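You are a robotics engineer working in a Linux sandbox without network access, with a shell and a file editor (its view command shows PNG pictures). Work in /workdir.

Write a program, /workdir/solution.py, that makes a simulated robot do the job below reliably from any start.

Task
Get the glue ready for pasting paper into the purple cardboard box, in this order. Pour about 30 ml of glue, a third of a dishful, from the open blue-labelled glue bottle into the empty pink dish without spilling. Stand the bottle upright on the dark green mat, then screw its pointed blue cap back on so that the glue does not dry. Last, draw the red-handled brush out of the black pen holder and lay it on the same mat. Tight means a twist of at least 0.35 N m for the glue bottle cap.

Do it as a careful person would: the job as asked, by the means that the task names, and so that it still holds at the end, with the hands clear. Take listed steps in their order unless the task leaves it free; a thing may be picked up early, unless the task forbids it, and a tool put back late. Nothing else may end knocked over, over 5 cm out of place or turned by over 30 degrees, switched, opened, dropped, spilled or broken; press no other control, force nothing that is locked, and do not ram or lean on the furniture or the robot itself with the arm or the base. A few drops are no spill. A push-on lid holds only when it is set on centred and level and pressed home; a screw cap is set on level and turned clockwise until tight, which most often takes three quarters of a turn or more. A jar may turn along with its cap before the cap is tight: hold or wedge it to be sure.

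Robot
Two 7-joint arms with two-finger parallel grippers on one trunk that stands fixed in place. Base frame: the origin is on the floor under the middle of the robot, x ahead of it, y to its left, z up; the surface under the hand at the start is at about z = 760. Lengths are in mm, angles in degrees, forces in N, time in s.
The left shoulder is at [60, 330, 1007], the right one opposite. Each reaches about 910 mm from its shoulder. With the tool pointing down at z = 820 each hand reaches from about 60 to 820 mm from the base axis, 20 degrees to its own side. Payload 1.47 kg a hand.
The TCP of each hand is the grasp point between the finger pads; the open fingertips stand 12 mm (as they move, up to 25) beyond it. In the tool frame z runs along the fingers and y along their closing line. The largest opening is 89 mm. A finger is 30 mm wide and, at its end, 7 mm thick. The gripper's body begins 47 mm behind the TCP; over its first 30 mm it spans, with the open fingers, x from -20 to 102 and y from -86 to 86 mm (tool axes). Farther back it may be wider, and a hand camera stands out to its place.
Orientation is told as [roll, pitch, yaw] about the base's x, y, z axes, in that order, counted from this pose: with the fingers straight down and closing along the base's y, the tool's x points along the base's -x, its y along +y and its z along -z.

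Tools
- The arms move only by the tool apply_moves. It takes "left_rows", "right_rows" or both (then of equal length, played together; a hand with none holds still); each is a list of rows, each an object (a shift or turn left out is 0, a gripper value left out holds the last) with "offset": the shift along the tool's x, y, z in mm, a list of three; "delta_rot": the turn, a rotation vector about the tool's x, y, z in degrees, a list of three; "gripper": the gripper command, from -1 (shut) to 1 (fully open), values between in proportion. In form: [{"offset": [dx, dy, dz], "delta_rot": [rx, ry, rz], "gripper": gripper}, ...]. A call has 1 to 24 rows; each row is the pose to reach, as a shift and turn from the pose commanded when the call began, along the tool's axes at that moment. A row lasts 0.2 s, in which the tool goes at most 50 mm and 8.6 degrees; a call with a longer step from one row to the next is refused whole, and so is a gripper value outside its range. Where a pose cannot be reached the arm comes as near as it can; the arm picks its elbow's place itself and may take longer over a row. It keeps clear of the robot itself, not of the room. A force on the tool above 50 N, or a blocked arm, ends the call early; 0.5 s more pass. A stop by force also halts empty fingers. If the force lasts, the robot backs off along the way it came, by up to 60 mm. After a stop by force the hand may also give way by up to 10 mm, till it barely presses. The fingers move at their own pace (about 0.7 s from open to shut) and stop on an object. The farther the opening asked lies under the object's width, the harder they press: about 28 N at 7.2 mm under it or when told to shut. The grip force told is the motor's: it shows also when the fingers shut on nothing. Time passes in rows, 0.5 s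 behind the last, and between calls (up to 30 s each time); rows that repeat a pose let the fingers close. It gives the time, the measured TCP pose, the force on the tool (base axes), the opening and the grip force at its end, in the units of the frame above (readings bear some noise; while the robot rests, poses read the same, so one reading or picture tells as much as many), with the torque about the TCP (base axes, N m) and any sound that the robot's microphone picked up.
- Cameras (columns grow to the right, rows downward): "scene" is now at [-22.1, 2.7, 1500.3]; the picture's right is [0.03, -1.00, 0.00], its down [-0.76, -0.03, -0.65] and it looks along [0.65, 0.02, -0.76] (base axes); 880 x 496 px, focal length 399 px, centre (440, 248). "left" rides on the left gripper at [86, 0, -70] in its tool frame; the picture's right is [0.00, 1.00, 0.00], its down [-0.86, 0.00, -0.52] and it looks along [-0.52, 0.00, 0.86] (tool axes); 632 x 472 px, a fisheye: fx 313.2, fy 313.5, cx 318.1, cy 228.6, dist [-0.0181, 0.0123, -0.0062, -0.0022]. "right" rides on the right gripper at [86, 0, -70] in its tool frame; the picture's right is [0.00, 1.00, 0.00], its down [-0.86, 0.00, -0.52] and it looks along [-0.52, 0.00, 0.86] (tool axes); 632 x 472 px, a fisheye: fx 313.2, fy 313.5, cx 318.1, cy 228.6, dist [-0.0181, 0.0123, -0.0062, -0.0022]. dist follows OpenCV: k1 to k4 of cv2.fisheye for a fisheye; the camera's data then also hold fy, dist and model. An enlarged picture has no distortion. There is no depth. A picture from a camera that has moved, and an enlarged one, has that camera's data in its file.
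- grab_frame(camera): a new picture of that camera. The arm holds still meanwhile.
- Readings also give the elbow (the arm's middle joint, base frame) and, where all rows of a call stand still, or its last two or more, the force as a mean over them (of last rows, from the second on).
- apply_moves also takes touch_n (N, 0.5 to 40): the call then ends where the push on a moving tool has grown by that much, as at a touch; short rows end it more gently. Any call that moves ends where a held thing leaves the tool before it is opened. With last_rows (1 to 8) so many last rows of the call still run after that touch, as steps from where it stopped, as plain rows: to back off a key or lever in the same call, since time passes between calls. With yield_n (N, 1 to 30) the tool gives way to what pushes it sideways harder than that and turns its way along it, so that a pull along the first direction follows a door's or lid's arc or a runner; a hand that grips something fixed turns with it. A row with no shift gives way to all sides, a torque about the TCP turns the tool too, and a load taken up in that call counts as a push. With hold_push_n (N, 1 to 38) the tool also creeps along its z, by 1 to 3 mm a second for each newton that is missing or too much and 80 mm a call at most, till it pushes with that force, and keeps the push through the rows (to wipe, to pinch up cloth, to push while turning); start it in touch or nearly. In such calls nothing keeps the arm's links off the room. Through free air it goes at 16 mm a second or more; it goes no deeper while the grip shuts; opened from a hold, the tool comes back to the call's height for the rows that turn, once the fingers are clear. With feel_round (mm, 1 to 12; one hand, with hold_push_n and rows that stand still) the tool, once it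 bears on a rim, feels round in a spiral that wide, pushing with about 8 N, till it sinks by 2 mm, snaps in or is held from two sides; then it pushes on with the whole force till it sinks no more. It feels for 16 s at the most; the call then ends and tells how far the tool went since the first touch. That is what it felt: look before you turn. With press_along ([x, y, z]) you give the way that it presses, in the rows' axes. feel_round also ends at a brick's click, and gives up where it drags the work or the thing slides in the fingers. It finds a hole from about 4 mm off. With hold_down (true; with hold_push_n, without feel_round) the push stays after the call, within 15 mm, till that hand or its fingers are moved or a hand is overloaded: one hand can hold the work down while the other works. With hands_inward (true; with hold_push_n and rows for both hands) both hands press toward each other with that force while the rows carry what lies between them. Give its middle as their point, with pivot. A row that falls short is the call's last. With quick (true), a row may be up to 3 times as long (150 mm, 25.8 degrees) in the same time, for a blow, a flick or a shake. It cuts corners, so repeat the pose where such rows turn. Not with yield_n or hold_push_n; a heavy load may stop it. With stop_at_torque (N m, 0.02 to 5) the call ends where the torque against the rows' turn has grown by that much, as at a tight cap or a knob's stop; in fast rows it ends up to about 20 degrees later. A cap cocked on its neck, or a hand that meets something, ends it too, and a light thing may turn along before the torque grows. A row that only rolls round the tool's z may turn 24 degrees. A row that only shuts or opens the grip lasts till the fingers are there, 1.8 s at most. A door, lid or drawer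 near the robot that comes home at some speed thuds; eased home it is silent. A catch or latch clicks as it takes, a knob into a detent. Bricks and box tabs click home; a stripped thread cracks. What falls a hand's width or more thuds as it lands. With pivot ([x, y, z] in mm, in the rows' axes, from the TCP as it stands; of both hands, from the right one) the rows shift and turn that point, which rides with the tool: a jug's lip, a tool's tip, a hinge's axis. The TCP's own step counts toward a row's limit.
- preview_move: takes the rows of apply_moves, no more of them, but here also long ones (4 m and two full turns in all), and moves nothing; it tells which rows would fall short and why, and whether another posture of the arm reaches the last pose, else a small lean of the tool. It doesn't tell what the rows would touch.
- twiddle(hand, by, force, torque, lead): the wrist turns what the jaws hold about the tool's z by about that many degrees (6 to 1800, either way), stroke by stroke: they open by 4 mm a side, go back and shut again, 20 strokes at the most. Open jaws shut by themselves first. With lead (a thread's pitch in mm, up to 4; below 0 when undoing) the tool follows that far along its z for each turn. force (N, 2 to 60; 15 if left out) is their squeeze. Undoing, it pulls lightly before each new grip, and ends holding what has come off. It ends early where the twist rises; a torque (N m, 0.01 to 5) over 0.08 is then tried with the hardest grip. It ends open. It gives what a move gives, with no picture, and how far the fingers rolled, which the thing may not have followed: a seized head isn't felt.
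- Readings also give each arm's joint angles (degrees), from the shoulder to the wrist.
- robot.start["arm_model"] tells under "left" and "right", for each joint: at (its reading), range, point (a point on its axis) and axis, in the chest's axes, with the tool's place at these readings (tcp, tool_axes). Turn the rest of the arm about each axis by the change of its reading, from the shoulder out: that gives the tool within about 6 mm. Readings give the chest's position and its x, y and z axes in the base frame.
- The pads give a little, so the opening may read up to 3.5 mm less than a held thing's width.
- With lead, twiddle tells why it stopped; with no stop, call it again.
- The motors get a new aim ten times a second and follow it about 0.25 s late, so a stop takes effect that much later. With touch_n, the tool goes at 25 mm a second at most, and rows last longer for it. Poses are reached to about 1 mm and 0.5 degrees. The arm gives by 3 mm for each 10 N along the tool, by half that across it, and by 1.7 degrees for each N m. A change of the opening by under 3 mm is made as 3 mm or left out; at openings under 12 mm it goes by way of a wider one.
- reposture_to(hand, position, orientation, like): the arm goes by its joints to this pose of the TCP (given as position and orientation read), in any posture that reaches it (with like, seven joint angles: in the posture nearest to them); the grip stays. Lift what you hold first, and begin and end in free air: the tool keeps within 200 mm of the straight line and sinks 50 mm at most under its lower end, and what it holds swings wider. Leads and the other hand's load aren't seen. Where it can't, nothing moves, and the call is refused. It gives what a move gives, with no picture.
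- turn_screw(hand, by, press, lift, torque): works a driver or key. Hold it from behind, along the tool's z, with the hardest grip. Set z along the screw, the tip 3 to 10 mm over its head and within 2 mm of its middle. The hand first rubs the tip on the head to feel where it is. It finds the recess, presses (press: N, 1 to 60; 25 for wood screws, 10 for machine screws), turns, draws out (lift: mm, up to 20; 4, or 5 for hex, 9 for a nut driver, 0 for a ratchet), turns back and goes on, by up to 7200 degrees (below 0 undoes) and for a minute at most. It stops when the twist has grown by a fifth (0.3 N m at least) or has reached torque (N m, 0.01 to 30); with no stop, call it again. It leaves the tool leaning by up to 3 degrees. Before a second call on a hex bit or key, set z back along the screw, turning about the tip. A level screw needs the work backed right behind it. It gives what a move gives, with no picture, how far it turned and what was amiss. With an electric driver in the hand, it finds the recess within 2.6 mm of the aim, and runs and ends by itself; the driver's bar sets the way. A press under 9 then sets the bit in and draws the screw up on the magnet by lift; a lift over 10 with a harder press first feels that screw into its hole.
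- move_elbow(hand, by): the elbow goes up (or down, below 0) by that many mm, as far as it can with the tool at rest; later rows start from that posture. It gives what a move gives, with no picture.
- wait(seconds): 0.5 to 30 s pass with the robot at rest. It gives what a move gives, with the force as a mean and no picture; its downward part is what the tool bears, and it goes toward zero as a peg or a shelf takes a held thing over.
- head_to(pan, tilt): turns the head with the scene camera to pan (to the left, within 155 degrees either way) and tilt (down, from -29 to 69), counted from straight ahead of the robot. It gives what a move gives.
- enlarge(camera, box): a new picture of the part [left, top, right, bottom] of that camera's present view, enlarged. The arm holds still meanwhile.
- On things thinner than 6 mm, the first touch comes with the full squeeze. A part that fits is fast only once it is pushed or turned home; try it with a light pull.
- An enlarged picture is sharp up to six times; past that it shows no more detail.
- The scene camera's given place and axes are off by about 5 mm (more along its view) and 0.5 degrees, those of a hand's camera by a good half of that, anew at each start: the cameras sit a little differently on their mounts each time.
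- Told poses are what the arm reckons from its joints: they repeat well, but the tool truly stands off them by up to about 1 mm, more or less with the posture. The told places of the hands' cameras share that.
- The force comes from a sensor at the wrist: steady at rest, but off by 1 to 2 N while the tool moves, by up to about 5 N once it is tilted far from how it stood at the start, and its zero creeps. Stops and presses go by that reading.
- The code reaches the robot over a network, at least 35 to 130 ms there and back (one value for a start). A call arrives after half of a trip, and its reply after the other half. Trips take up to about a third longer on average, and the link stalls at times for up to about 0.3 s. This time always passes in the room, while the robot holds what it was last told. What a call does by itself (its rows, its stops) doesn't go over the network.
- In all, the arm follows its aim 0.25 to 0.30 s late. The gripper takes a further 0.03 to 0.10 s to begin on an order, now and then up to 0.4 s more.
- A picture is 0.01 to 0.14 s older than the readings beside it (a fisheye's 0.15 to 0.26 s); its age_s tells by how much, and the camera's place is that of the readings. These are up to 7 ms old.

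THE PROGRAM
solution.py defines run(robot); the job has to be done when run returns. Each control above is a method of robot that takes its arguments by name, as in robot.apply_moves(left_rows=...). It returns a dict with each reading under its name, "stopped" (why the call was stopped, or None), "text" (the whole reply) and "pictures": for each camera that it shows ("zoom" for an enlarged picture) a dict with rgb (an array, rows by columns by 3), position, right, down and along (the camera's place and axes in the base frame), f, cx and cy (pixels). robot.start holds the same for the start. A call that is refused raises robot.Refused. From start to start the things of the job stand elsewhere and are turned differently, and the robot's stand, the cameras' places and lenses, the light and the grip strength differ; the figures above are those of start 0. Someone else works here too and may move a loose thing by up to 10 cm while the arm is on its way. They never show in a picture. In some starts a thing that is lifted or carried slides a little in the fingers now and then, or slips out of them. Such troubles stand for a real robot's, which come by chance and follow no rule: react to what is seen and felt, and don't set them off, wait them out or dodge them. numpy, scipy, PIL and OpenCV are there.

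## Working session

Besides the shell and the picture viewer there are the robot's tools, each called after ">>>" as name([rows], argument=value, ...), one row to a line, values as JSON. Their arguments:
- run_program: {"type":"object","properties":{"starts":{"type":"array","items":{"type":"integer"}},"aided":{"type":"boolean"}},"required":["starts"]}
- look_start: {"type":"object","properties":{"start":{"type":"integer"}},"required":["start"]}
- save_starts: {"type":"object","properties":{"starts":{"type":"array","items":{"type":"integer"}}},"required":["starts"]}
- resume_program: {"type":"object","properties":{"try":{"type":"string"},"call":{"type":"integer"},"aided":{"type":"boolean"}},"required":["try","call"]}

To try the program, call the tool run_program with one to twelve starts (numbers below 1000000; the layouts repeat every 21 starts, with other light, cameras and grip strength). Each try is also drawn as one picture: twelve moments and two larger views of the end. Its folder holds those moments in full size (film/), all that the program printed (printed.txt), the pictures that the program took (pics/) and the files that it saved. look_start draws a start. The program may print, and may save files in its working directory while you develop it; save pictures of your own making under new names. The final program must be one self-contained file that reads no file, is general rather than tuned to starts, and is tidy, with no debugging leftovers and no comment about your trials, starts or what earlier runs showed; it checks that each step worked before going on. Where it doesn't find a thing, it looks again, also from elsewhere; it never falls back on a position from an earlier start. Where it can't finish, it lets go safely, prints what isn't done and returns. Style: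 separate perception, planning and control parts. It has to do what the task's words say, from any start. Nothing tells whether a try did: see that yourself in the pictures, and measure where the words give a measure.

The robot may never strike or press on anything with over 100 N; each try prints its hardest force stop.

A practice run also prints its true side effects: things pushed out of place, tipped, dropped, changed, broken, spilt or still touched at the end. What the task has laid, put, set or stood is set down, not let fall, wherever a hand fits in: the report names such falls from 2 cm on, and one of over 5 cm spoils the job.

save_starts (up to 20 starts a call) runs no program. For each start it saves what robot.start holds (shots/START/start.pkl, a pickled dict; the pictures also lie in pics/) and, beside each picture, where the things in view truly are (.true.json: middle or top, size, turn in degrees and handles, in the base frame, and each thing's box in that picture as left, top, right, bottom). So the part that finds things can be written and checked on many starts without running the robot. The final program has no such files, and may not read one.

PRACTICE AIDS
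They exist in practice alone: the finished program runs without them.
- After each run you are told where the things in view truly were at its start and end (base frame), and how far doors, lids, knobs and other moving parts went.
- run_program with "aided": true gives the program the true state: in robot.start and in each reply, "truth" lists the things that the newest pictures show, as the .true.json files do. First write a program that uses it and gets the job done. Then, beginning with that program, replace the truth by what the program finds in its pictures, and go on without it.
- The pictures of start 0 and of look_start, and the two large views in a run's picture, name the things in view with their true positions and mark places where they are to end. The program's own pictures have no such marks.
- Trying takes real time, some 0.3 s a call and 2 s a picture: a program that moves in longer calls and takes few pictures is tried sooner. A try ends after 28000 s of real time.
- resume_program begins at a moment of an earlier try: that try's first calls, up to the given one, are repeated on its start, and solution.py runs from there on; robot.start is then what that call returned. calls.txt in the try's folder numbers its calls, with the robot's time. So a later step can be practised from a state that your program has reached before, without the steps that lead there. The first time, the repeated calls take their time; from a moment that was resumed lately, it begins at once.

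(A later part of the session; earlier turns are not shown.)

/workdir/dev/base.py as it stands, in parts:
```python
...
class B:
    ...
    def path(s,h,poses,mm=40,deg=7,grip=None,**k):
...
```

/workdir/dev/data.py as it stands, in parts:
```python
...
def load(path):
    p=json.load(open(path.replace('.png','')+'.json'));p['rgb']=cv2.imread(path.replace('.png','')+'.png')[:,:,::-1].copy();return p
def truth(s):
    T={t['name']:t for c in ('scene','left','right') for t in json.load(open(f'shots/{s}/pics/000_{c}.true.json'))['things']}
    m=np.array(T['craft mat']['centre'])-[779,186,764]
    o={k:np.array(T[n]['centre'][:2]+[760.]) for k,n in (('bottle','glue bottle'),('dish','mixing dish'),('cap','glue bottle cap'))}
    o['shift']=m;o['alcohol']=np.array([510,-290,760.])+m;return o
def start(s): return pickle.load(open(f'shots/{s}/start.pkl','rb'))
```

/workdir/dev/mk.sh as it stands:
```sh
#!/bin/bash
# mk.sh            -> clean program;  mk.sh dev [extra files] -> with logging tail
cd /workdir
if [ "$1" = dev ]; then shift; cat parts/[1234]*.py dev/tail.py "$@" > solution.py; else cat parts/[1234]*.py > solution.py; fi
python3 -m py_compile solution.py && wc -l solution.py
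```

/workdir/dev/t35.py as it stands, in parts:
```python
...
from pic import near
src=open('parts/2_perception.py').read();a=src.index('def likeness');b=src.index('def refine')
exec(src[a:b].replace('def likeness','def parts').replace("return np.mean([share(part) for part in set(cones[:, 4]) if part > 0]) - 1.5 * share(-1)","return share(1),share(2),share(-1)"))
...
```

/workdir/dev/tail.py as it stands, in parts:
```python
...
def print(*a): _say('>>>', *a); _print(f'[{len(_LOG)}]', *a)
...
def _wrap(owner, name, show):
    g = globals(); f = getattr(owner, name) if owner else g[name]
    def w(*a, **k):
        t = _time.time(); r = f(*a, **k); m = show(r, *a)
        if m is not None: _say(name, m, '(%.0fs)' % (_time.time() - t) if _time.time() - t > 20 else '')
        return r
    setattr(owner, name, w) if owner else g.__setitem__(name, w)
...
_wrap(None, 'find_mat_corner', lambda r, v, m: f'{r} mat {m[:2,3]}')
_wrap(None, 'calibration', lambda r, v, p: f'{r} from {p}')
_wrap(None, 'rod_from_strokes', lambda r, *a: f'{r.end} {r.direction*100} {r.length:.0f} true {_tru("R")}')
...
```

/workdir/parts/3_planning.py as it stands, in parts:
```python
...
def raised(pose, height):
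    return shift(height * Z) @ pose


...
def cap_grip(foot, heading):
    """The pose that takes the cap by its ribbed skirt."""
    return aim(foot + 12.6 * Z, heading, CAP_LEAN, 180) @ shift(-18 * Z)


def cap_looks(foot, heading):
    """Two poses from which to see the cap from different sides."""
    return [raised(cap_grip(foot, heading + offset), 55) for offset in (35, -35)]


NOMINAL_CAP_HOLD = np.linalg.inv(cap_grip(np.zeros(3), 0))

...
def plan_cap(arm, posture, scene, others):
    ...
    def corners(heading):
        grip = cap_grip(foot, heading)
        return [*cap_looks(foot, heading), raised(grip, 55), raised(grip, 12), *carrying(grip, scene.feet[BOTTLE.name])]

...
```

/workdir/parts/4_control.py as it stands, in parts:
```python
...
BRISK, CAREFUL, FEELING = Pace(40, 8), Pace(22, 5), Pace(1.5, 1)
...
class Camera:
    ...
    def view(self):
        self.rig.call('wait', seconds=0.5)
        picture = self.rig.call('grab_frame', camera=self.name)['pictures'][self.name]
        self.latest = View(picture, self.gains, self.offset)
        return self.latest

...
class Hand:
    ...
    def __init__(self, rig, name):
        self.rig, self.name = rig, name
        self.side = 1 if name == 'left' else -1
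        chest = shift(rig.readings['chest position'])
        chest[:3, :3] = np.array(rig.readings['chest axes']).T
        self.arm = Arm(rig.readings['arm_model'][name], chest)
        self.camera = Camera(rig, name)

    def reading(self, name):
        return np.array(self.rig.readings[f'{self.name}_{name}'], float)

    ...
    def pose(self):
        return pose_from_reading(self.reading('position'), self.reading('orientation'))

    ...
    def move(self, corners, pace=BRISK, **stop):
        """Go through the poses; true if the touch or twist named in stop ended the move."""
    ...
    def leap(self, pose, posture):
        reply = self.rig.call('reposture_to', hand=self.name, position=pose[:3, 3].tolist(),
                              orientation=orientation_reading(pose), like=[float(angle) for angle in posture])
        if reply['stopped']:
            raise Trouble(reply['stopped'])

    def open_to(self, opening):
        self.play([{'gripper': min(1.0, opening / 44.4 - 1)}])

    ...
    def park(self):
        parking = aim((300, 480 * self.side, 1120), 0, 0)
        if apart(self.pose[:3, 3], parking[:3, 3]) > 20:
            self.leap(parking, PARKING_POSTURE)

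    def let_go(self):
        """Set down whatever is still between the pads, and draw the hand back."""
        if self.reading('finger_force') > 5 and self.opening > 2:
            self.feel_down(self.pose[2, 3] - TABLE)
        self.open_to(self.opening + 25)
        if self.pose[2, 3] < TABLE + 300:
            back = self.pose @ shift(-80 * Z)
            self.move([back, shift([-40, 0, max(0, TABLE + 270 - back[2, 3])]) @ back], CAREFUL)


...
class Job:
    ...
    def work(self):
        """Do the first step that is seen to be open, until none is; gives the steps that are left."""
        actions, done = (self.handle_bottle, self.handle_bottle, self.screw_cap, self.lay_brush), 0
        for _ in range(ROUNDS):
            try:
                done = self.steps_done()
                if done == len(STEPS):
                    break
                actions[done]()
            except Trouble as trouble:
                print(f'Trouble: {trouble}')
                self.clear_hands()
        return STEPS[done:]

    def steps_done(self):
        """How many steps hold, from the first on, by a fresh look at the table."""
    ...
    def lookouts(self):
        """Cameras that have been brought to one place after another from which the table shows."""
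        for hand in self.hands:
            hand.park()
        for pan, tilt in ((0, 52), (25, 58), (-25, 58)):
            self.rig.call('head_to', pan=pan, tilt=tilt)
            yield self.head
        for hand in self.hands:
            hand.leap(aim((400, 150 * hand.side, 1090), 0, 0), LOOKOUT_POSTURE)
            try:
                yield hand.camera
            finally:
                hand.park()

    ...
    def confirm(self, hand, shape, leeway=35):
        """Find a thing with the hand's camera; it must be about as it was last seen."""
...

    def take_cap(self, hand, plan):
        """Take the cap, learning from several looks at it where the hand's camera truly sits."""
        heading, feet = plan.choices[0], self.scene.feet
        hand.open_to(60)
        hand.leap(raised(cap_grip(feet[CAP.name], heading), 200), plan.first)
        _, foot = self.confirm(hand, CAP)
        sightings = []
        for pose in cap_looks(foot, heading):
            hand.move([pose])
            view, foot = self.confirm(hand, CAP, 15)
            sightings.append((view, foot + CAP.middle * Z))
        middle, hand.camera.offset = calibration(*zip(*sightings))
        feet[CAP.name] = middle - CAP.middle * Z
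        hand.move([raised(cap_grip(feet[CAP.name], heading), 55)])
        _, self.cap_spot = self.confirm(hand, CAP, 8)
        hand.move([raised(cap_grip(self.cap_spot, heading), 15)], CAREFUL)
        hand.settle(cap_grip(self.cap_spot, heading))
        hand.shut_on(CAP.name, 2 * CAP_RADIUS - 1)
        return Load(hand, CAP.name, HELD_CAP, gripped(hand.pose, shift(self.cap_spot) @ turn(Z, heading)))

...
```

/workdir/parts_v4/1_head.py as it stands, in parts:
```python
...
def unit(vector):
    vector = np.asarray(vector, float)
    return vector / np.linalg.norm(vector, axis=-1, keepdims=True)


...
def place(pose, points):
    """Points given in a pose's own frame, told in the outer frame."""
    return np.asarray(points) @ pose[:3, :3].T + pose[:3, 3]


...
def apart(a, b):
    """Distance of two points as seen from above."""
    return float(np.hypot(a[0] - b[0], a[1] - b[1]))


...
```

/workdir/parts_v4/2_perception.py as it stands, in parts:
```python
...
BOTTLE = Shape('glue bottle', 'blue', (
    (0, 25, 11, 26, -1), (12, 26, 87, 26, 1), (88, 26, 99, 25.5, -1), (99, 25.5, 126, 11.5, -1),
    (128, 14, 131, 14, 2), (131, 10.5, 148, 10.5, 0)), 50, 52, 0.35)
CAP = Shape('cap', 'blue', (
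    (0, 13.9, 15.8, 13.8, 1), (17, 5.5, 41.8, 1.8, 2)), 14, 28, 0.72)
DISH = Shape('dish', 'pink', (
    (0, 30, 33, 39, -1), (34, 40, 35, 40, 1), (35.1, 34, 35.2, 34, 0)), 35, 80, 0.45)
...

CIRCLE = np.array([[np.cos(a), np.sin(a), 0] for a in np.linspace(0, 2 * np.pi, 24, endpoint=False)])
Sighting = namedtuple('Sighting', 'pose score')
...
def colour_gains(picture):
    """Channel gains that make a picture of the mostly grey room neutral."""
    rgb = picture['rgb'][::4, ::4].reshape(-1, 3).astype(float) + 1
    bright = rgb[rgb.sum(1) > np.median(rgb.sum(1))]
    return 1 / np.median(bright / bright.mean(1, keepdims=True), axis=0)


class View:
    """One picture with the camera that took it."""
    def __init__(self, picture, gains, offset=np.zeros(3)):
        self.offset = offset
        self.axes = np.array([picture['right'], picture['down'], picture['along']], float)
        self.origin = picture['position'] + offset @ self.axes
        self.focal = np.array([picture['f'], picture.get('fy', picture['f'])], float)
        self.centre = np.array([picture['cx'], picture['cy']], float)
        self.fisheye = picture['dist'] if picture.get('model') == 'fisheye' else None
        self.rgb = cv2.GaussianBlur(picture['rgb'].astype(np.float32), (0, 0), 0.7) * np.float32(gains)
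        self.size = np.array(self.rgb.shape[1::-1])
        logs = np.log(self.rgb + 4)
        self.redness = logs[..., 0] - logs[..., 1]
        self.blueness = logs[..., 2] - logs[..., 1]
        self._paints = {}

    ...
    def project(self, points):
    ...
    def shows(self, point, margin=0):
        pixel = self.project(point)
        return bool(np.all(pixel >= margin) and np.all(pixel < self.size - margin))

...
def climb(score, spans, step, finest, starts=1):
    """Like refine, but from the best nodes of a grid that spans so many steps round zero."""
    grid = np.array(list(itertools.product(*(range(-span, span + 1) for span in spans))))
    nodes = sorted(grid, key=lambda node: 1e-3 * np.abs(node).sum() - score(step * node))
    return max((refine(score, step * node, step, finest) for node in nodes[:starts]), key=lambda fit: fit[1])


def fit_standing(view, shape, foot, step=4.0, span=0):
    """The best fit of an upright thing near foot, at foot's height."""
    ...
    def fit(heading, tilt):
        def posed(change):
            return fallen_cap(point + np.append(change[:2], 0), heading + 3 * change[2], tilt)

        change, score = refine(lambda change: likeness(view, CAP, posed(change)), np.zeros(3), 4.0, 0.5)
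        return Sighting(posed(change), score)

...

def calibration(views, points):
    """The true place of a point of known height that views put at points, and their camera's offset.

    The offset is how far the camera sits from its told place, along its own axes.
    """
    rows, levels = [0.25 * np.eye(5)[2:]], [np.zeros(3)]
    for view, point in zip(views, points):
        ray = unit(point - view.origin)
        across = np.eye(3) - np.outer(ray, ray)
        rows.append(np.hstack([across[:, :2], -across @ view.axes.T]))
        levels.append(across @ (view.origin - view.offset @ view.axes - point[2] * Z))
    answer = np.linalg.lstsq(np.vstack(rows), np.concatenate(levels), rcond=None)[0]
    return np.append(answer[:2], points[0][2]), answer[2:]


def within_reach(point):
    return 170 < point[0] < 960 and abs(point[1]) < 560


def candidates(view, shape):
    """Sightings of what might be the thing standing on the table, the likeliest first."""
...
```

View /workdir/view/a.png

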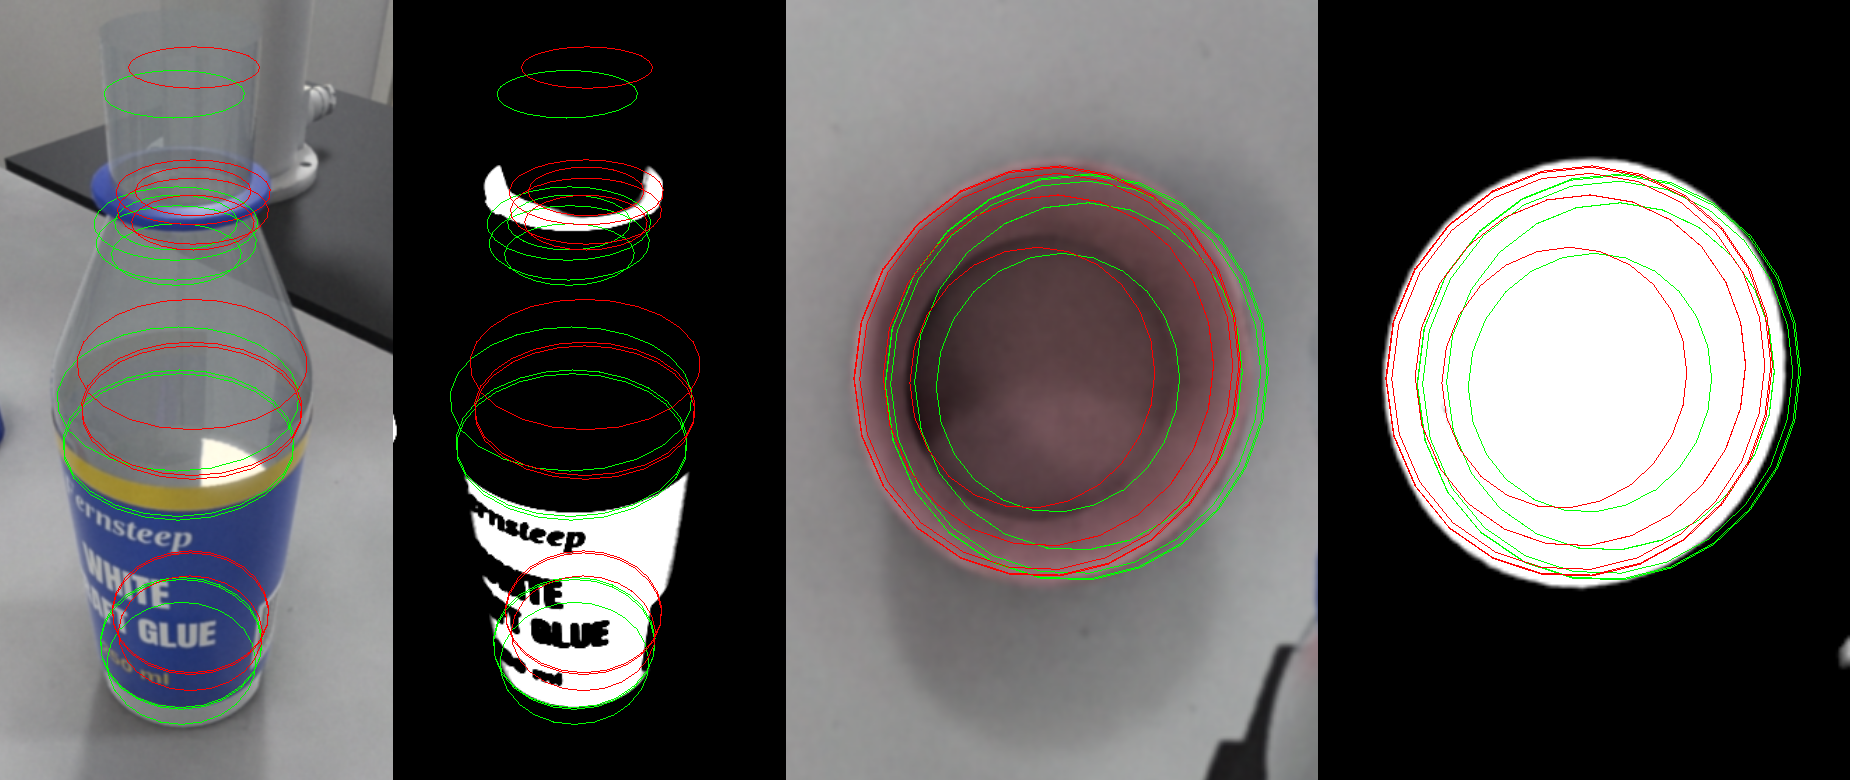

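```bash
cd /workdir; grep -h "calibration" runs/02[3-6]*/dev.txt runs/018*/dev.txt | sed -E 's/.*\), array\(\[([^]]*)\]\)\) from.*/\1/' | sort -u | awk -F, '{print $1,$2,$3}' | sort -k3 -n | awk 'NR%3==1' | tr '\n' ';'; cat > dev/t44.py <<'E'
import sys;sys.path.insert(0,'dev');from over import *
def tool_of(p):
    R=np.array([p['right'],p['down'],p['along']]).T@np.array([[0,1,0],[-.8572,0,-.515],[-.515,0,.8572]])
    T=np.eye(4);T[:3,:3]=R;T[:3,3]=p['position']-R@[86,0,-70];return T
if __name__=='__main__':
  out=[]
  for f in ('runs/027_start204/pics/019_left.png','runs/026_start101/pics/027_left.png'):
    p=data.load(f);v=View(p,np.ones(3));T=tool_of(p);s=4
    im=cv2.resize(np.uint8(255*(p['rgb']/255.)**.6),None,fx=s,fy=s,interpolation=cv2.INTER_CUBIC)
    for sg in (1,-1):
        C=np.array([(x,sg*y,z) for x in(-15,15) for y in (44.4,51.4) for z in (12,-20)]);px=v.project(place(T,C))
        for i in range(8):
            for j in range(i):
                if (C[i]!=C[j]).sum()==1: cv2.line(im,tuple(np.int32((px[i]+.5)*s)),tuple(np.int32((px[j]+.5)*s)),(0,255,0),1)
    out.append(im[270*s:400*s,100*s:540*s,::-1])
  cv2.imwrite('view/a.png',np.vstack(out))
E
python3 dev/t44.py; grep calibration runs/026_start101/dev.txt; python3 -c "
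import pickle;s=pickle.load(open('shots/0/start.pkl','rb'));print(s.keys());print(s['pictures']['left'].keys())"
```

```text
-0.1   3.6  -0.2;-0.5   3.5  -0.2; 0.4   1.3  -0.1; 0.6   1.4  -0.1; 0.8   1.3  -0.1; 0.9   1.6  -0.1; 0.7   0.   -0. ; 0.7  -0.2   0. ; 0.9  -0.1   0. ; 1.7   0.7  -0. ; 2.1   1.1  -0. ;-1.4   0.8  -0. ;-1.7   0.2  -0. ;-1.9   0.6  -0. ;-3.1   1.4  -0. ;-2.3  -0.3   0.1;-2.8   0.2   0.1;-1.8  -1.9   0.2;-1.9  -2.    0.2; 0.5  -3.    0.3; 1.3  -2.7   0.3; 0.4  -4.    0.4; 0.7  -3.9   0.4;[114] calibration (array([ 380.2, -129.8,  774. ]), array([-1.6, -0.6,  0.1])) from (array([ 380.3, -131.6,  774. ]), array([ 378.5, -130.3,  774. ])) 
dict_keys(['stopped', 'text', 'clock', 'left_position', 'left_orientation', 'left_ft_force', 'left_wrist_torque', 'left_opening', 'left_finger_force', 'left_joint angles', 'left_elbow', 'right_position', 'right_orientation', 'right_ft_force', 'right_wrist_torque', 'right_opening', 'right_finger_force', 'right_joint angles', 'right_elbow', 'chest position', 'chest axes', 'head pan, tilt', 'pictures', 'arm_model'])
dict_keys(['position', 'right', 'down', 'along', 'f', 'cx', 'cy', 'fy', 'dist', 'model', 'age_s', 'rgb'])
```

View /workdir/view/a.png

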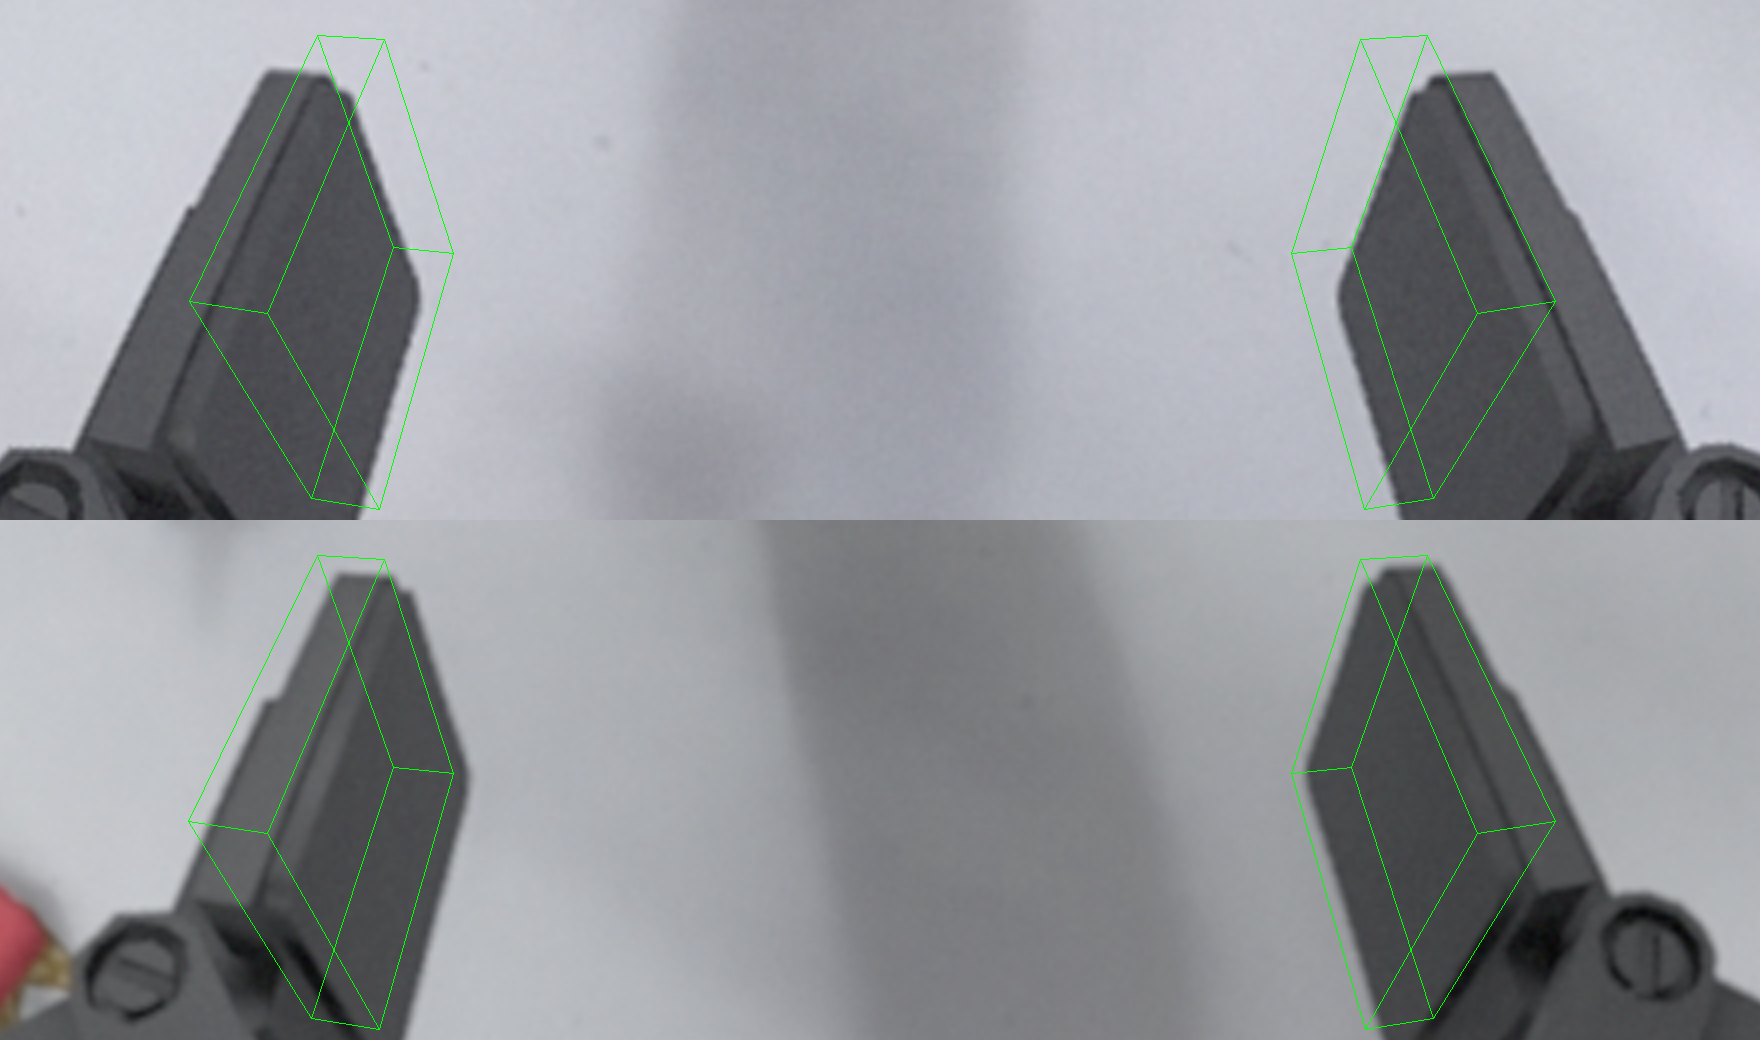

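```bash
cd /workdir; cat > dev/t45.py <<'E'
import sys,glob,pickle;sys.path.insert(0,'dev');from over import *
from t44 import tool_of
OUT=np.array([(15,52,-3),(15,52,11),(15,46.5,11),(14,44.4,10),(-14,44.4,10),(-14,44.4,-15)],float)
def contrast_fn(view,tool,OUT):
    light=cv2.GaussianBlur(np.log(view.rgb.max(2)+10),(0,0),.8)
    line=np.concatenate([np.linspace(a,b,int(np.linalg.norm(b-a)),endpoint=False) for a,b in zip(OUT,OUT[1:])])
    pts=place(tool,[line,line[::-1]*[1,-1,1]])
    def contrast(offset):
        px=view.project(pts-offset@view.axes)
        out=1.5*unit(np.gradient(px,axis=1))@[[0,1],[-1,0]]
        a,b=(cv2.remap(light,np.float32(px+s*out),None,cv2.INTER_LINEAR) for s in (1,-1))
        return float(np.mean(a-b))
    return contrast
if __name__=='__main__':
    from scipy.optimize import minimize
    import re
    items=[];seen=set()
    for d in sorted(glob.glob('runs/02[67]*')+glob.glob('runs/018*')+glob.glob('runs/015*')):
        s=d.split('start')[1]
        if s in seen: continue
        seen.add(s)
        P=sorted(p for p in glob.glob(d+'/pics/0*png') if '/000' not in p and ('left' in p or 'right' in p))
        p=data.load(P[1]);v=View(p,np.ones(3));T=tool_of(p);f=contrast_fn(v,T,OUT);o,sc=climb(f,(4,4,5),2.,.1,3)
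        q=data.load(d+'/pics/000_'+P[1].split('_')[-1]);o2,sc2=climb(contrast_fn(View(q,np.ones(3)),tool_of(q),OUT),(4,4,5),2.,.1,3)
        print(s,P[1].split('_')[-1][0],o.round(1),round(sc,2),(o2-o).round(1),round(sc2,2));items.append((v,T,o))
    O=np.array([o for _,_,o in items]);print(O.mean(0),O.std(0))
    out=[]
    for v,T,o in items[:2]:
        s=4;im=cv2.resize(np.uint8(255*(v.rgb/255.)**.6),None,fx=s,fy=s,interpolation=cv2.INTER_CUBIC)
        for sg in (1,-1): cv2.polylines(im,[np.int32((v.project(place(T,OUT*[1,sg,1])-o@v.axes)+.5)*s*16)],False,(0,255,0),1,shift=4)
        out.append(im[270*s:400*s,100*s:540*s,::-1])
    cv2.imwrite('view/a.png',np.vstack(out))
E
time python3 dev/t45.py
```

```text
1 l [-0.9  0.8 -0.1] 0.83 [ 0.  -0.1  0. ] 0.67
10 l [ 1.2 -1.3  2.5] 0.78 [-1.3 -0.6 -3.1] 0.39
11 l [-1.5 -0.5  2.1] 0.45 [-0.4 -0.1 -0.9] 0.67
12 l [ 3.5 -0.8  2.1] 0.88 [0.  0.  0.1] 0.67
2 l [ 1.4  3.9 -4.9] 0.88 [-0.1 -0.1  0.2] 0.69
3 l [-2.1 -2.4  2.3] 0.72 [-0.2 -0.2  0.1] 0.62
4 l [3.4 0.8 1.4] 0.84 [-0.1 -0.1  0.2] 0.55
5 l [ 1.  -0.4  0.8] 0.85 [ 0.   0.1 -0.1] 0.67
6 l [-0.4 -0.1  2.2] 0.86 [-0.1 -0.1  0.3] 0.54
7 l [-2.9  2.4  0.9] 0.94 [ 0.  -0.1  0. ] 0.73
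8 l [1.5 0.8 0.1] 0.77 [-0.1 -0.1  0.2] 0.54
9 l [-1.6 -0.8  0.4] 0.9 [ 0.  -0.1  0. ] 0.76
54 l [-1.8  0.4 -0.8] 0.84 [ 0.   0.  -0.1] 0.73
55 l [-4.6 -7.5 -7.8] 0.52 [ 5.1  4.5 13.3] 0.72
56 l [0.8 0.3 2. ] 0.94 [0. 0. 0.] 0.74
57 l [-2.1 -0.4  2.3] 0.95 [ 0.   0.  -0.1] 0.59
58 l [ 1.   1.2 -1.2] 0.92 [0.  0.  0.1] 0.74
59 l [-1.8 -1.9  0.1] 0.87 [-0.1 -0.1 -0.2] 0.62
60 l [0.9 0.4 2.5] 0.7 [-0.1  0.1  0.2] 0.61
61 l [-0.5  3.1 -4.8] 0.86 [-0.1 -0.1  0.2] 0.61
62 l [ 0.4  1.2 -5.4] 0.59 [ 0.  -0.1  0.2] 0.54
63 l [ 1.4 -2.9 -1.3] 0.66 [ 0.1 -0.1  0.2] 0.63
64 l [-3.3  2.1  2.8] 0.88 [-0.1  0.1  0. ] 0.8
65 l [ 2.1  0.4 -3.3] 0.84 [ 0.1 -0.1 -0.2] 0.56
100 l [-1.3  1.1 -0.1] 0.69 [ 0.  -0.2 -0.1] 0.46
101 l [-1.8 -1.  -3.1] 0.78 [-0.1  0.  -0.1] 0.66
102 l [-4.1 -1.5  5. ] 0.68 [ 0.  -0.3  0.2] 0.63
103 l [ 0.4 -2.4  1.7] 0.89 [0.  0.  0.1] 0.63
104 l [-1.1 -1.   5.8] 0.66 [ 0.  -0.1  0.2] 0.61
105 l [-1.8  0.2 -5.8] 0.69 [-0.1 -0.2  0.1] 0.59
106 l [ 1.2  0.1 -1.8] 0.94 [ 0.   0.  -0.1] 0.78
200 l [ 0.1  1.4 -1.2] 0.49 [-0.2 -0.2 -0.5] 0.69
201 l [ 0.4 -3.4  0.6] 0.86 [ 0.  -0.1  0.1] 0.74
202 r [-1.1 -0.1  0.3] 0.88 [0.  0.  0.1] 0.73
203 l [-0.7 -0.1  1.6] 0.87 [ 0.  -0.1 -0.1] 0.69
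204 l [-0.7 -0.7  9.8] 0.92 [-0.1  0.  -0.1] 0.76
205 l [ 0.6 -1.1  1.8] 0.89 [ 0.   0.  -0.1] 0.78
206 l [-0.8 -0.6  6.2] 0.86 [-0.1 -0.1  0.2] 0.59
207 l [-3.6 -1.   2.1] 0.62 [-0.1 -0.4  0.1] 0.67
208 l [1.3 3.4 4.6] 0.9 [ 0.1  0.2 -0.2] 0.6
209 l [ 2.6  0.1 -0.4] 0.73 [ 0.  -0.1  0.1] 0.67
210 l [-1.6  0.2  2.4] 0.71 [ 0.  -0.1 -0.2] 0.59
211 l [ 0.9  0.7 -1.2] 0.83 [ 0.  -0.1  0. ] 0.68
[-0.36773256 -0.15988372  0.53488372] [1.87815671 1.90905614 3.3180023 ]
real	0m12.461s
user	0m12.214s
sys	0m0.352s
```

View /workdir/view/a.png

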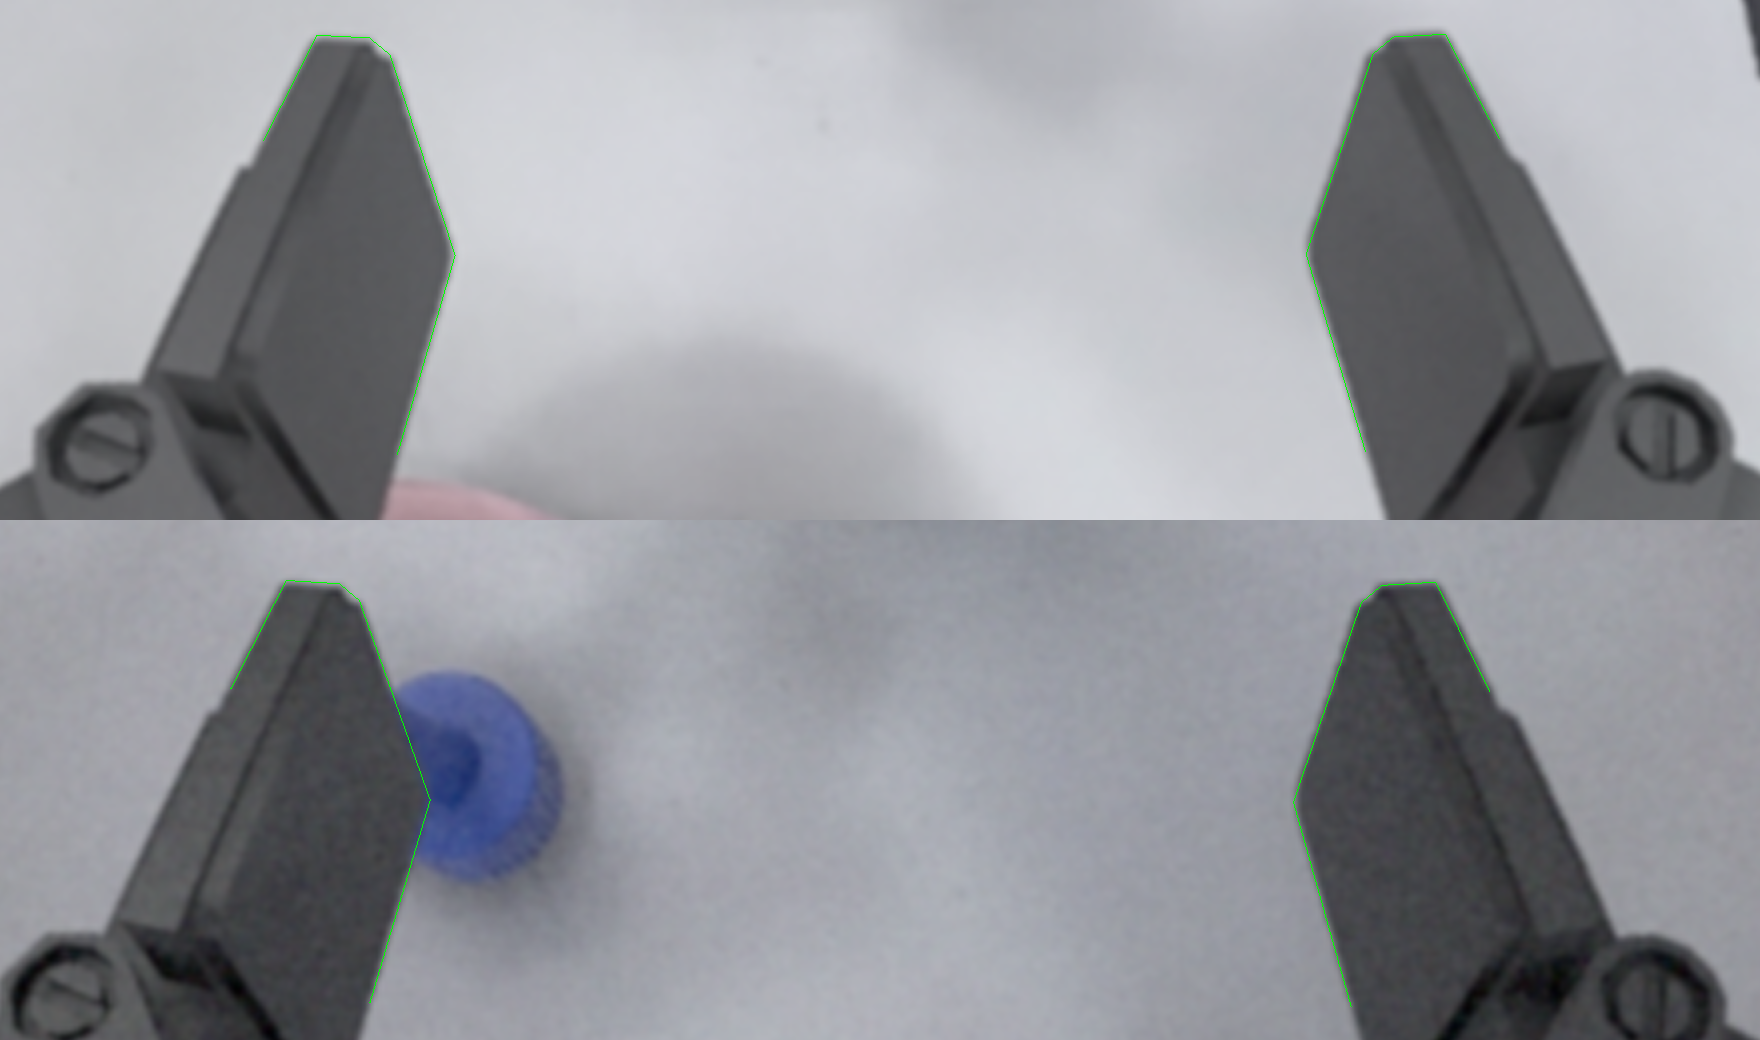

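```bash
cd /workdir; cat > dev/t46.py <<'E'
import sys,glob,re,time;sys.path.insert(0,'dev');from t45 import *
seen={}
for d in sorted(glob.glob('runs/02[3-7]*')+glob.glob('runs/018*')+glob.glob('runs/015*'))+[f'shots/{i}' for i in range(21)]:
    s=re.search(r'(\d+)$',d)[1]
    if s not in seen:
        seen[s]={}
        for h in ('left','right'):
            q=data.load(d+f'/pics/000_{h}.png');f=contrast_fn(View(q,np.ones(3)),tool_of(q),OUT)
            t=time.time();o,sc=climb(f,(6,6,10),1.25,.1,5);t=time.time()-t;o2,sc2=climb(f,(9,9,14),.9,.1,12)
            seen[s][h]=(o,sc,f)
            if sc<.5 or np.abs(o-o2).max()>.4: print(s,h,o.round(1),round(sc,2),o2.round(1),round(sc2,2),round(t,1))
print(len(seen))
for h in ('left','right'):
    O=np.array([v[h][0] for v in seen.values()]);print(h,O.mean(0).round(2),O.std(0).round(2),np.abs(O).max(0))
D=[]
for d in sorted(glob.glob('runs/02[3-6]*')+glob.glob('runs/018*')):
    s=d.split('start')[1]
    m=re.search(r'calibration \(array\(\[.*?\]\), array\(\[(.*?)\]',open(d+'/dev.txt').read())
    if m: c=np.array(m[1].split(','),float);D.append([*(c-seen[s]['left'][0])[:2],seen[s]['left'][0][2]])
D=np.array(D);print(len(D),D.mean(0),D.std(0))
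for k in (0,1):
    p=np.polyfit(D[:,2],D[:,k],1);print(p,(D[:,k]-np.polyval(p,D[:,2])).std())
E
time python3 dev/t46.py
```

```text
10 left [ 1.2 -1.5  3.1] 0.42 [ 1.2 -1.5  3.2] 0.42 0.3
100 left [-1.3  0.9 -0.2] 0.46 [-1.4  1.  -0.1] 0.46 0.3
52
left [-0.32 -0.08  0.49] [1.83 1.75 3.25] [4.140625 3.828125 9.609375]
right [-0.15  0.17  0.49] [1.82 1.49 3.4 ] [5.078125 3.671875 8.203125]
46 [-0.00733696  0.04171196 -0.18002717] [0.2576811  0.47834617 3.28831366]
[ 0.00867263 -0.00577565] 0.25609813239464424
[-0.12098948  0.01993056] 0.2655736190103723
real	2m10.530s
user	2m10.203s
sys	0m0.448s
```

```bash
cd /workdir; python3 - <<'E'
p='parts/2_perception.py';s=open(p).read()
old=s[s.index('def calibration('):s.index('def within_reach(')]
new='''def mount_offset(view, tool):
    """How far a hand's camera sits from its told place, along its own axes, and how clearly that shows.

    It is the offset at which the outline of the dark, open fingers has the most contrast.
    """
    light = cv2.GaussianBlur(np.log(view.rgb.max(2) + 10), (0, 0), 0.8)
    outline = np.concatenate([np.linspace(start, end, int(np.linalg.norm(end - start)), endpoint=False)
                              for start, end in zip(FINGER_OUTLINE, FINGER_OUTLINE[1:])])
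    points = place(tool, [outline, outline[::-1] * [1, -1, 1]])

    def contrast(offset):
        pixels = view.project(points - offset @ view.axes)
        outward = 1.5 * unit(np.gradient(pixels, axis=1)) @ [[0, 1], [-1, 0]]
        outside, inside = (cv2.remap(light, np.float32(pixels + side * outward), None, cv2.INTER_LINEAR)
                           for side in (1, -1))
        return float(np.mean(outside - inside))

    return climb(contrast, (6, 6, 10), 1.25, 0.1, starts=5)


'''
s=s.replace(old,new)
s=s.replace('''CIRCLE = np.array(''','''# The outline of a fully open finger as its hand's camera sees it, in the tool's frame.
FINGER_OUTLINE = np.array([(15, 52, -3), (15, 52, 11), (15, 46.5, 11),
                           (14, 44.4, 10), (-14, 44.4, 10), (-14, 44.4, -15)])

CIRCLE = np.array(''')
s=s.replace("        self.offset = offset\n","")
open(p,'w').write(s)

p='parts/3_planning.py';s=open(p).read()
old=s[s.index('def cap_looks('):s.index('NOMINAL_CAP_HOLD =')]
s=s.replace(old,'')
s=s.replace("return [*cap_looks(foot, heading), raised(grip, 55), raised(grip, 12), *carrying","return [raised(grip, 55), raised(grip, 12), *carrying")
open(p,'w').write(s)

p='parts/4_control.py';s=open(p).read()
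old=s[s.index('    def take_cap('):s.index("        hand.move([raised(cap_grip(self.cap_spot, heading), 15)], CAREFUL)")]
new='''    def take_cap(self, hand, plan):
        """Take the upright cap by its skirt; gives it as a load."""
        heading = plan.choices[0]
        hand.open_to(60)
        hand.leap(raised(cap_grip(self.scene.feet[CAP.name], heading), 200), plan.first)
        _, foot = self.confirm(hand, CAP)
        hand.move([raised(cap_grip(foot, heading), 55)])
        _, self.cap_spot = self.confirm(hand, CAP, 15)
'''
s=s.replace(old,new)
s=s.replace('''        self.camera = Camera(rig, name)

''','''        self.camera = Camera(rig, name)
        self.calibrated = False

''')
s=s.replace('''    def let_go(self):''','''    def calibrate(self):
        """Learn where the camera truly sits, from the clearer of two looks at the open fingers."""
        self.open_to(89)
        fits = [mount_offset(self.camera.view(), self.pose)]
        self.park()
        fits.append(mount_offset(self.camera.view(), self.pose))
        self.camera.offset, _ = max(fits, key=lambda fit: fit[1])
        self.calibrated = True

    def let_go(self):''')
s=s.replace('''            try:
                done = self.steps_done()
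''','''            try:
                for hand in self.hands:
                    if not hand.calibrated:
                        hand.calibrate()
                done = self.steps_done()
''')
open(p,'w').write(s)
p='dev/tail.py';s=open(p).read()
s=s.replace("_wrap(None, 'calibration', lambda r, v, p: f'{r} from {p}')","_wrap(None, 'mount_offset', lambda r, v, p: f'{r[0]} {r[1]:.2f}')")
open(p,'w').write(s)
E
grep -n "\.offset" parts/*.py
cat > dev/t47.py <<'E'
import sys,glob,re;sys.path.insert(0,'dev');from over import *
from t44 import tool_of
rows=[]
for d in sorted(glob.glob('runs/02[67]*')+glob.glob('runs/025*')+glob.glob('runs/015*')):
    s=int(d.split('start')[1]);T=data.truth(s%21)
    P=sorted((p for p in glob.glob(d+'/pics/*png') if '/000' not in p),key=lambda p:int(p.split('/')[-1].split('_')[0]))
    H=[i for i,p in enumerate(P) if 'left' in p or 'right' in p];h=P[H[0]].split('_')[-1][:-4]
    q=data.load(d+f'/pics/000_{h}.png');g=colour_gains(q);off,_=mount_offset(View(q,g),tool_of(q))
    o=f'{d[5:]} {h[0]} z{off[2]:.0f}'
    for i in H[:2]:
        v=View(data.load(P[i]),g,off)
        if np.linalg.norm(v.origin-T['bottle'])>480: continue
        C=[(p,sc) for p,sc in candidates(v,BOTTLE) if apart(p[:3,3],T['bottle'])<150]
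        if not C: o+=' NONE';continue
        if 'zoom' in P[i+1]: c=View(data.load(P[i+1]),g);c.origin=v.origin
        else: c=v
        f=fit_standing(c,BOTTLE,C[0][0][:3,3]);o+=f' | {C[0][1]:.2f} {f.score:.2f} e{apart(f.pose[:3,3],T["bottle"]):.1f}'
    for i in H[2:9]:
        v=View(data.load(P[i]),g,off)
        if v.shows(T['dish']+35*Z,40) and np.linalg.norm(v.origin-T['dish'])<230:
            f=fit_standing(v,DISH,T['dish']);o+=f' | dish {f.score:.2f} e{apart(f.pose[:3,3],T["dish"]):.1f}';break
    print(o,flush=True)
E
python3 dev/t47.py
```

```text
parts/4_control.py:35:        self.offset = np.zeros(3)
parts/4_control.py:41:        self.latest = View(picture, self.gains, self.offset)
parts/4_control.py:46:        self.offset = self.offset + self.latest.axes @ error
parts/4_control.py:170:        self.camera.offset, _ = max(fits, key=lambda fit: fit[1])
015_start1 l z-0 | 0.55 0.67 e0.5 | 0.67 0.67 e2.4 | dish 0.94 e0.2
015_start10 l z3 | 0.62 0.68 e0.4 | 0.66 0.66 e2.2 | dish 0.94 e0.8
015_start11 l z1 | 0.54 0.67 e0.5 | 0.67 0.67 e2.0 | dish 0.94 e0.4
015_start12 l z2 | 0.59 0.69 e0.5 | 0.70 0.70 e1.5 | dish 0.95 e0.6
015_start2 l z-5 | 0.62 0.71 e1.2 | 0.64 0.64 e2.9 | dish 0.88 e0.4
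015_start3 l z2 | 0.62 0.72 e1.3 | 0.64 0.64 e2.7 | dish 0.94 e0.7
015_start4 l z2 | 0.59 0.69 e1.5 | 0.70 0.70 e2.7 | dish 0.94 e1.5
015_start5 l z1 | 0.70 0.73 e1.8 | 0.69 0.69 e3.9 | dish 0.94 e1.9
015_start6 l z2 | 0.51 0.58 e3.0 | 0.50 0.50 e5.5 | dish 0.94 e1.2
015_start7 l z1 | 0.66 0.78 e0.9 | 0.75 0.75 e1.3 | dish 0.94 e0.6
015_start8 l z0 | 0.53 0.69 e1.1 | 0.68 0.68 e2.2 | dish 0.94 e0.9
015_start9 l z0 | 0.56 0.70 e0.4 | 0.69 0.69 e2.9 | dish 0.94 e0.9
025_start54 l z-1 | 0.54 0.68 e1.0 | 0.69 0.69 e2.4 | dish 0.93 e1.1
025_start55 r z3 | 0.58 0.67 e0.8 | 0.69 0.69 e2.4 | dish 0.91 e0.1
025_start56 l z2 | 0.60 0.68 e1.8 | 0.62 0.62 e3.0 | dish 0.94 e0.8
025_start57 l z2 | 0.60 0.69 e2.4 | 0.62 0.62 e1.8 | dish 0.94 e2.5
025_start58 l z-1 | 0.58 0.69 e1.4 | 0.67 0.67 e2.3 | dish 0.94 e0.7
025_start59 l z-0 | 0.53 0.64 e1.3 | 0.60 0.60 e2.8 | dish 0.94 e1.2
025_start60 l z3 | 0.57 0.63 e0.7 | dish 0.94 e0.8
025_start61 l z-5 | 0.65 0.69 e2.0 | 0.71 0.71 e3.2 | dish 0.93 e1.3
025_start62 l z-5 | 0.42 0.55 e1.7 | 0.53 0.53 e4.5 | dish 0.73 e0.8
025_start63 l z-1 | 0.65 0.69 e1.4 | 0.75 0.75 e2.6 | dish 0.93 e0.7
025_start64 l z3 | 0.56 0.68 e1.4 | 0.69 0.69 e2.9
025_start65 l z-4 | 0.62 0.70 e1.6 | 0.64 0.64 e3.8 | dish 0.88 e1.0
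026_start100 l z-0 | 0.44 0.57 e0.4 | 0.49 0.49 e2.2 | dish 0.94 e0.9
026_start101 l z-3 | 0.51 0.64 e0.6 | 0.60 0.60 e2.5 | dish 0.94 e1.4
026_start102 l z5 | 0.53 0.59 e1.9 | dish 0.94 e1.3
026_start103 l z2 | 0.67 0.69 e1.1 | 0.71 0.71 e2.6 | dish 0.94 e0.3
026_start104 l z6 | 0.44 0.55 e2.5 | 0.55 0.57 e2.9 | dish 0.94 e0.9
026_start105 l z-6 | 0.66 0.72 e1.1 | 0.74 0.74 e1.9 | dish 0.94 e0.9
026_start106 l z-2 | 0.51 0.57 e1.8 | 0.52 0.52 e2.3 | dish 0.94 e1.4
026_start54 l z-1 | 0.63 0.68 e2.0 | 0.75 0.75 e4.4 | dish 0.93 e1.2
026_start55 r z3 | 0.60 0.67 e0.9 | 0.70 0.70 e1.5 | dish 0.92 e0.5
026_start58 l z-1 | 0.58 0.69 e1.5 | 0.67 0.68 e2.5 | dish 0.94 e0.9
026_start63 l z-1 | 0.64 0.69 e1.1 | 0.75 0.75 e2.6
026_start65 l z-4 | 0.61 0.70 e1.6 | 0.64 0.64 e4.4 | dish 0.89 e0.9
027_start200 l z-2 | 0.53 0.67 e1.6 | 0.67 0.67 e1.5 | dish 0.94 e1.3
027_start201 l z1 | 0.57 0.67 e0.8 | 0.69 0.69 e2.7 | dish 0.94 e0.2
027_start202 r z0 | 0.58 0.67 e0.5 | 0.69 0.69 e2.2 | dish 0.94 e1.2
027_start203 l z1 | 0.57 0.67 e0.2 | 0.58 0.58 e2.2 | dish 0.94 e0.2
027_start204 l z10 | 0.56 0.66 e0.3 | 0.62 0.64 e1.5
027_start205 l z2 | 0.58 0.68 e2.1 | 0.68 0.68 e2.7 | dish 0.94 e0.5
027_start206 l z6 | 0.55 0.65 e1.5 | 0.62 0.63 e2.9 | dish 0.94 e1.2
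027_start207 l z2 | 0.58 0.64 e1.0
027_start208 l z4 | 0.69 0.72 e1.7 | 0.73 0.73 e3.4 | dish 0.94 e1.2
027_start209 l z-0 | 0.48 0.57 e2.9 | 0.56 0.56 e4.0 | dish 0.94 e1.1
027_start210 l z2 | 0.65 0.72 e1.9 | 0.77 0.77 e3.5 | dish 0.94 e1.0
027_start211 l z-1 | 0.55 0.67 e1.9 | 0.68 0.68 e2.8 | dish 0.94 e0.6
```

```bash
cd /workdir; dev/mk.sh dev
```

```text
1818 solution.py
```

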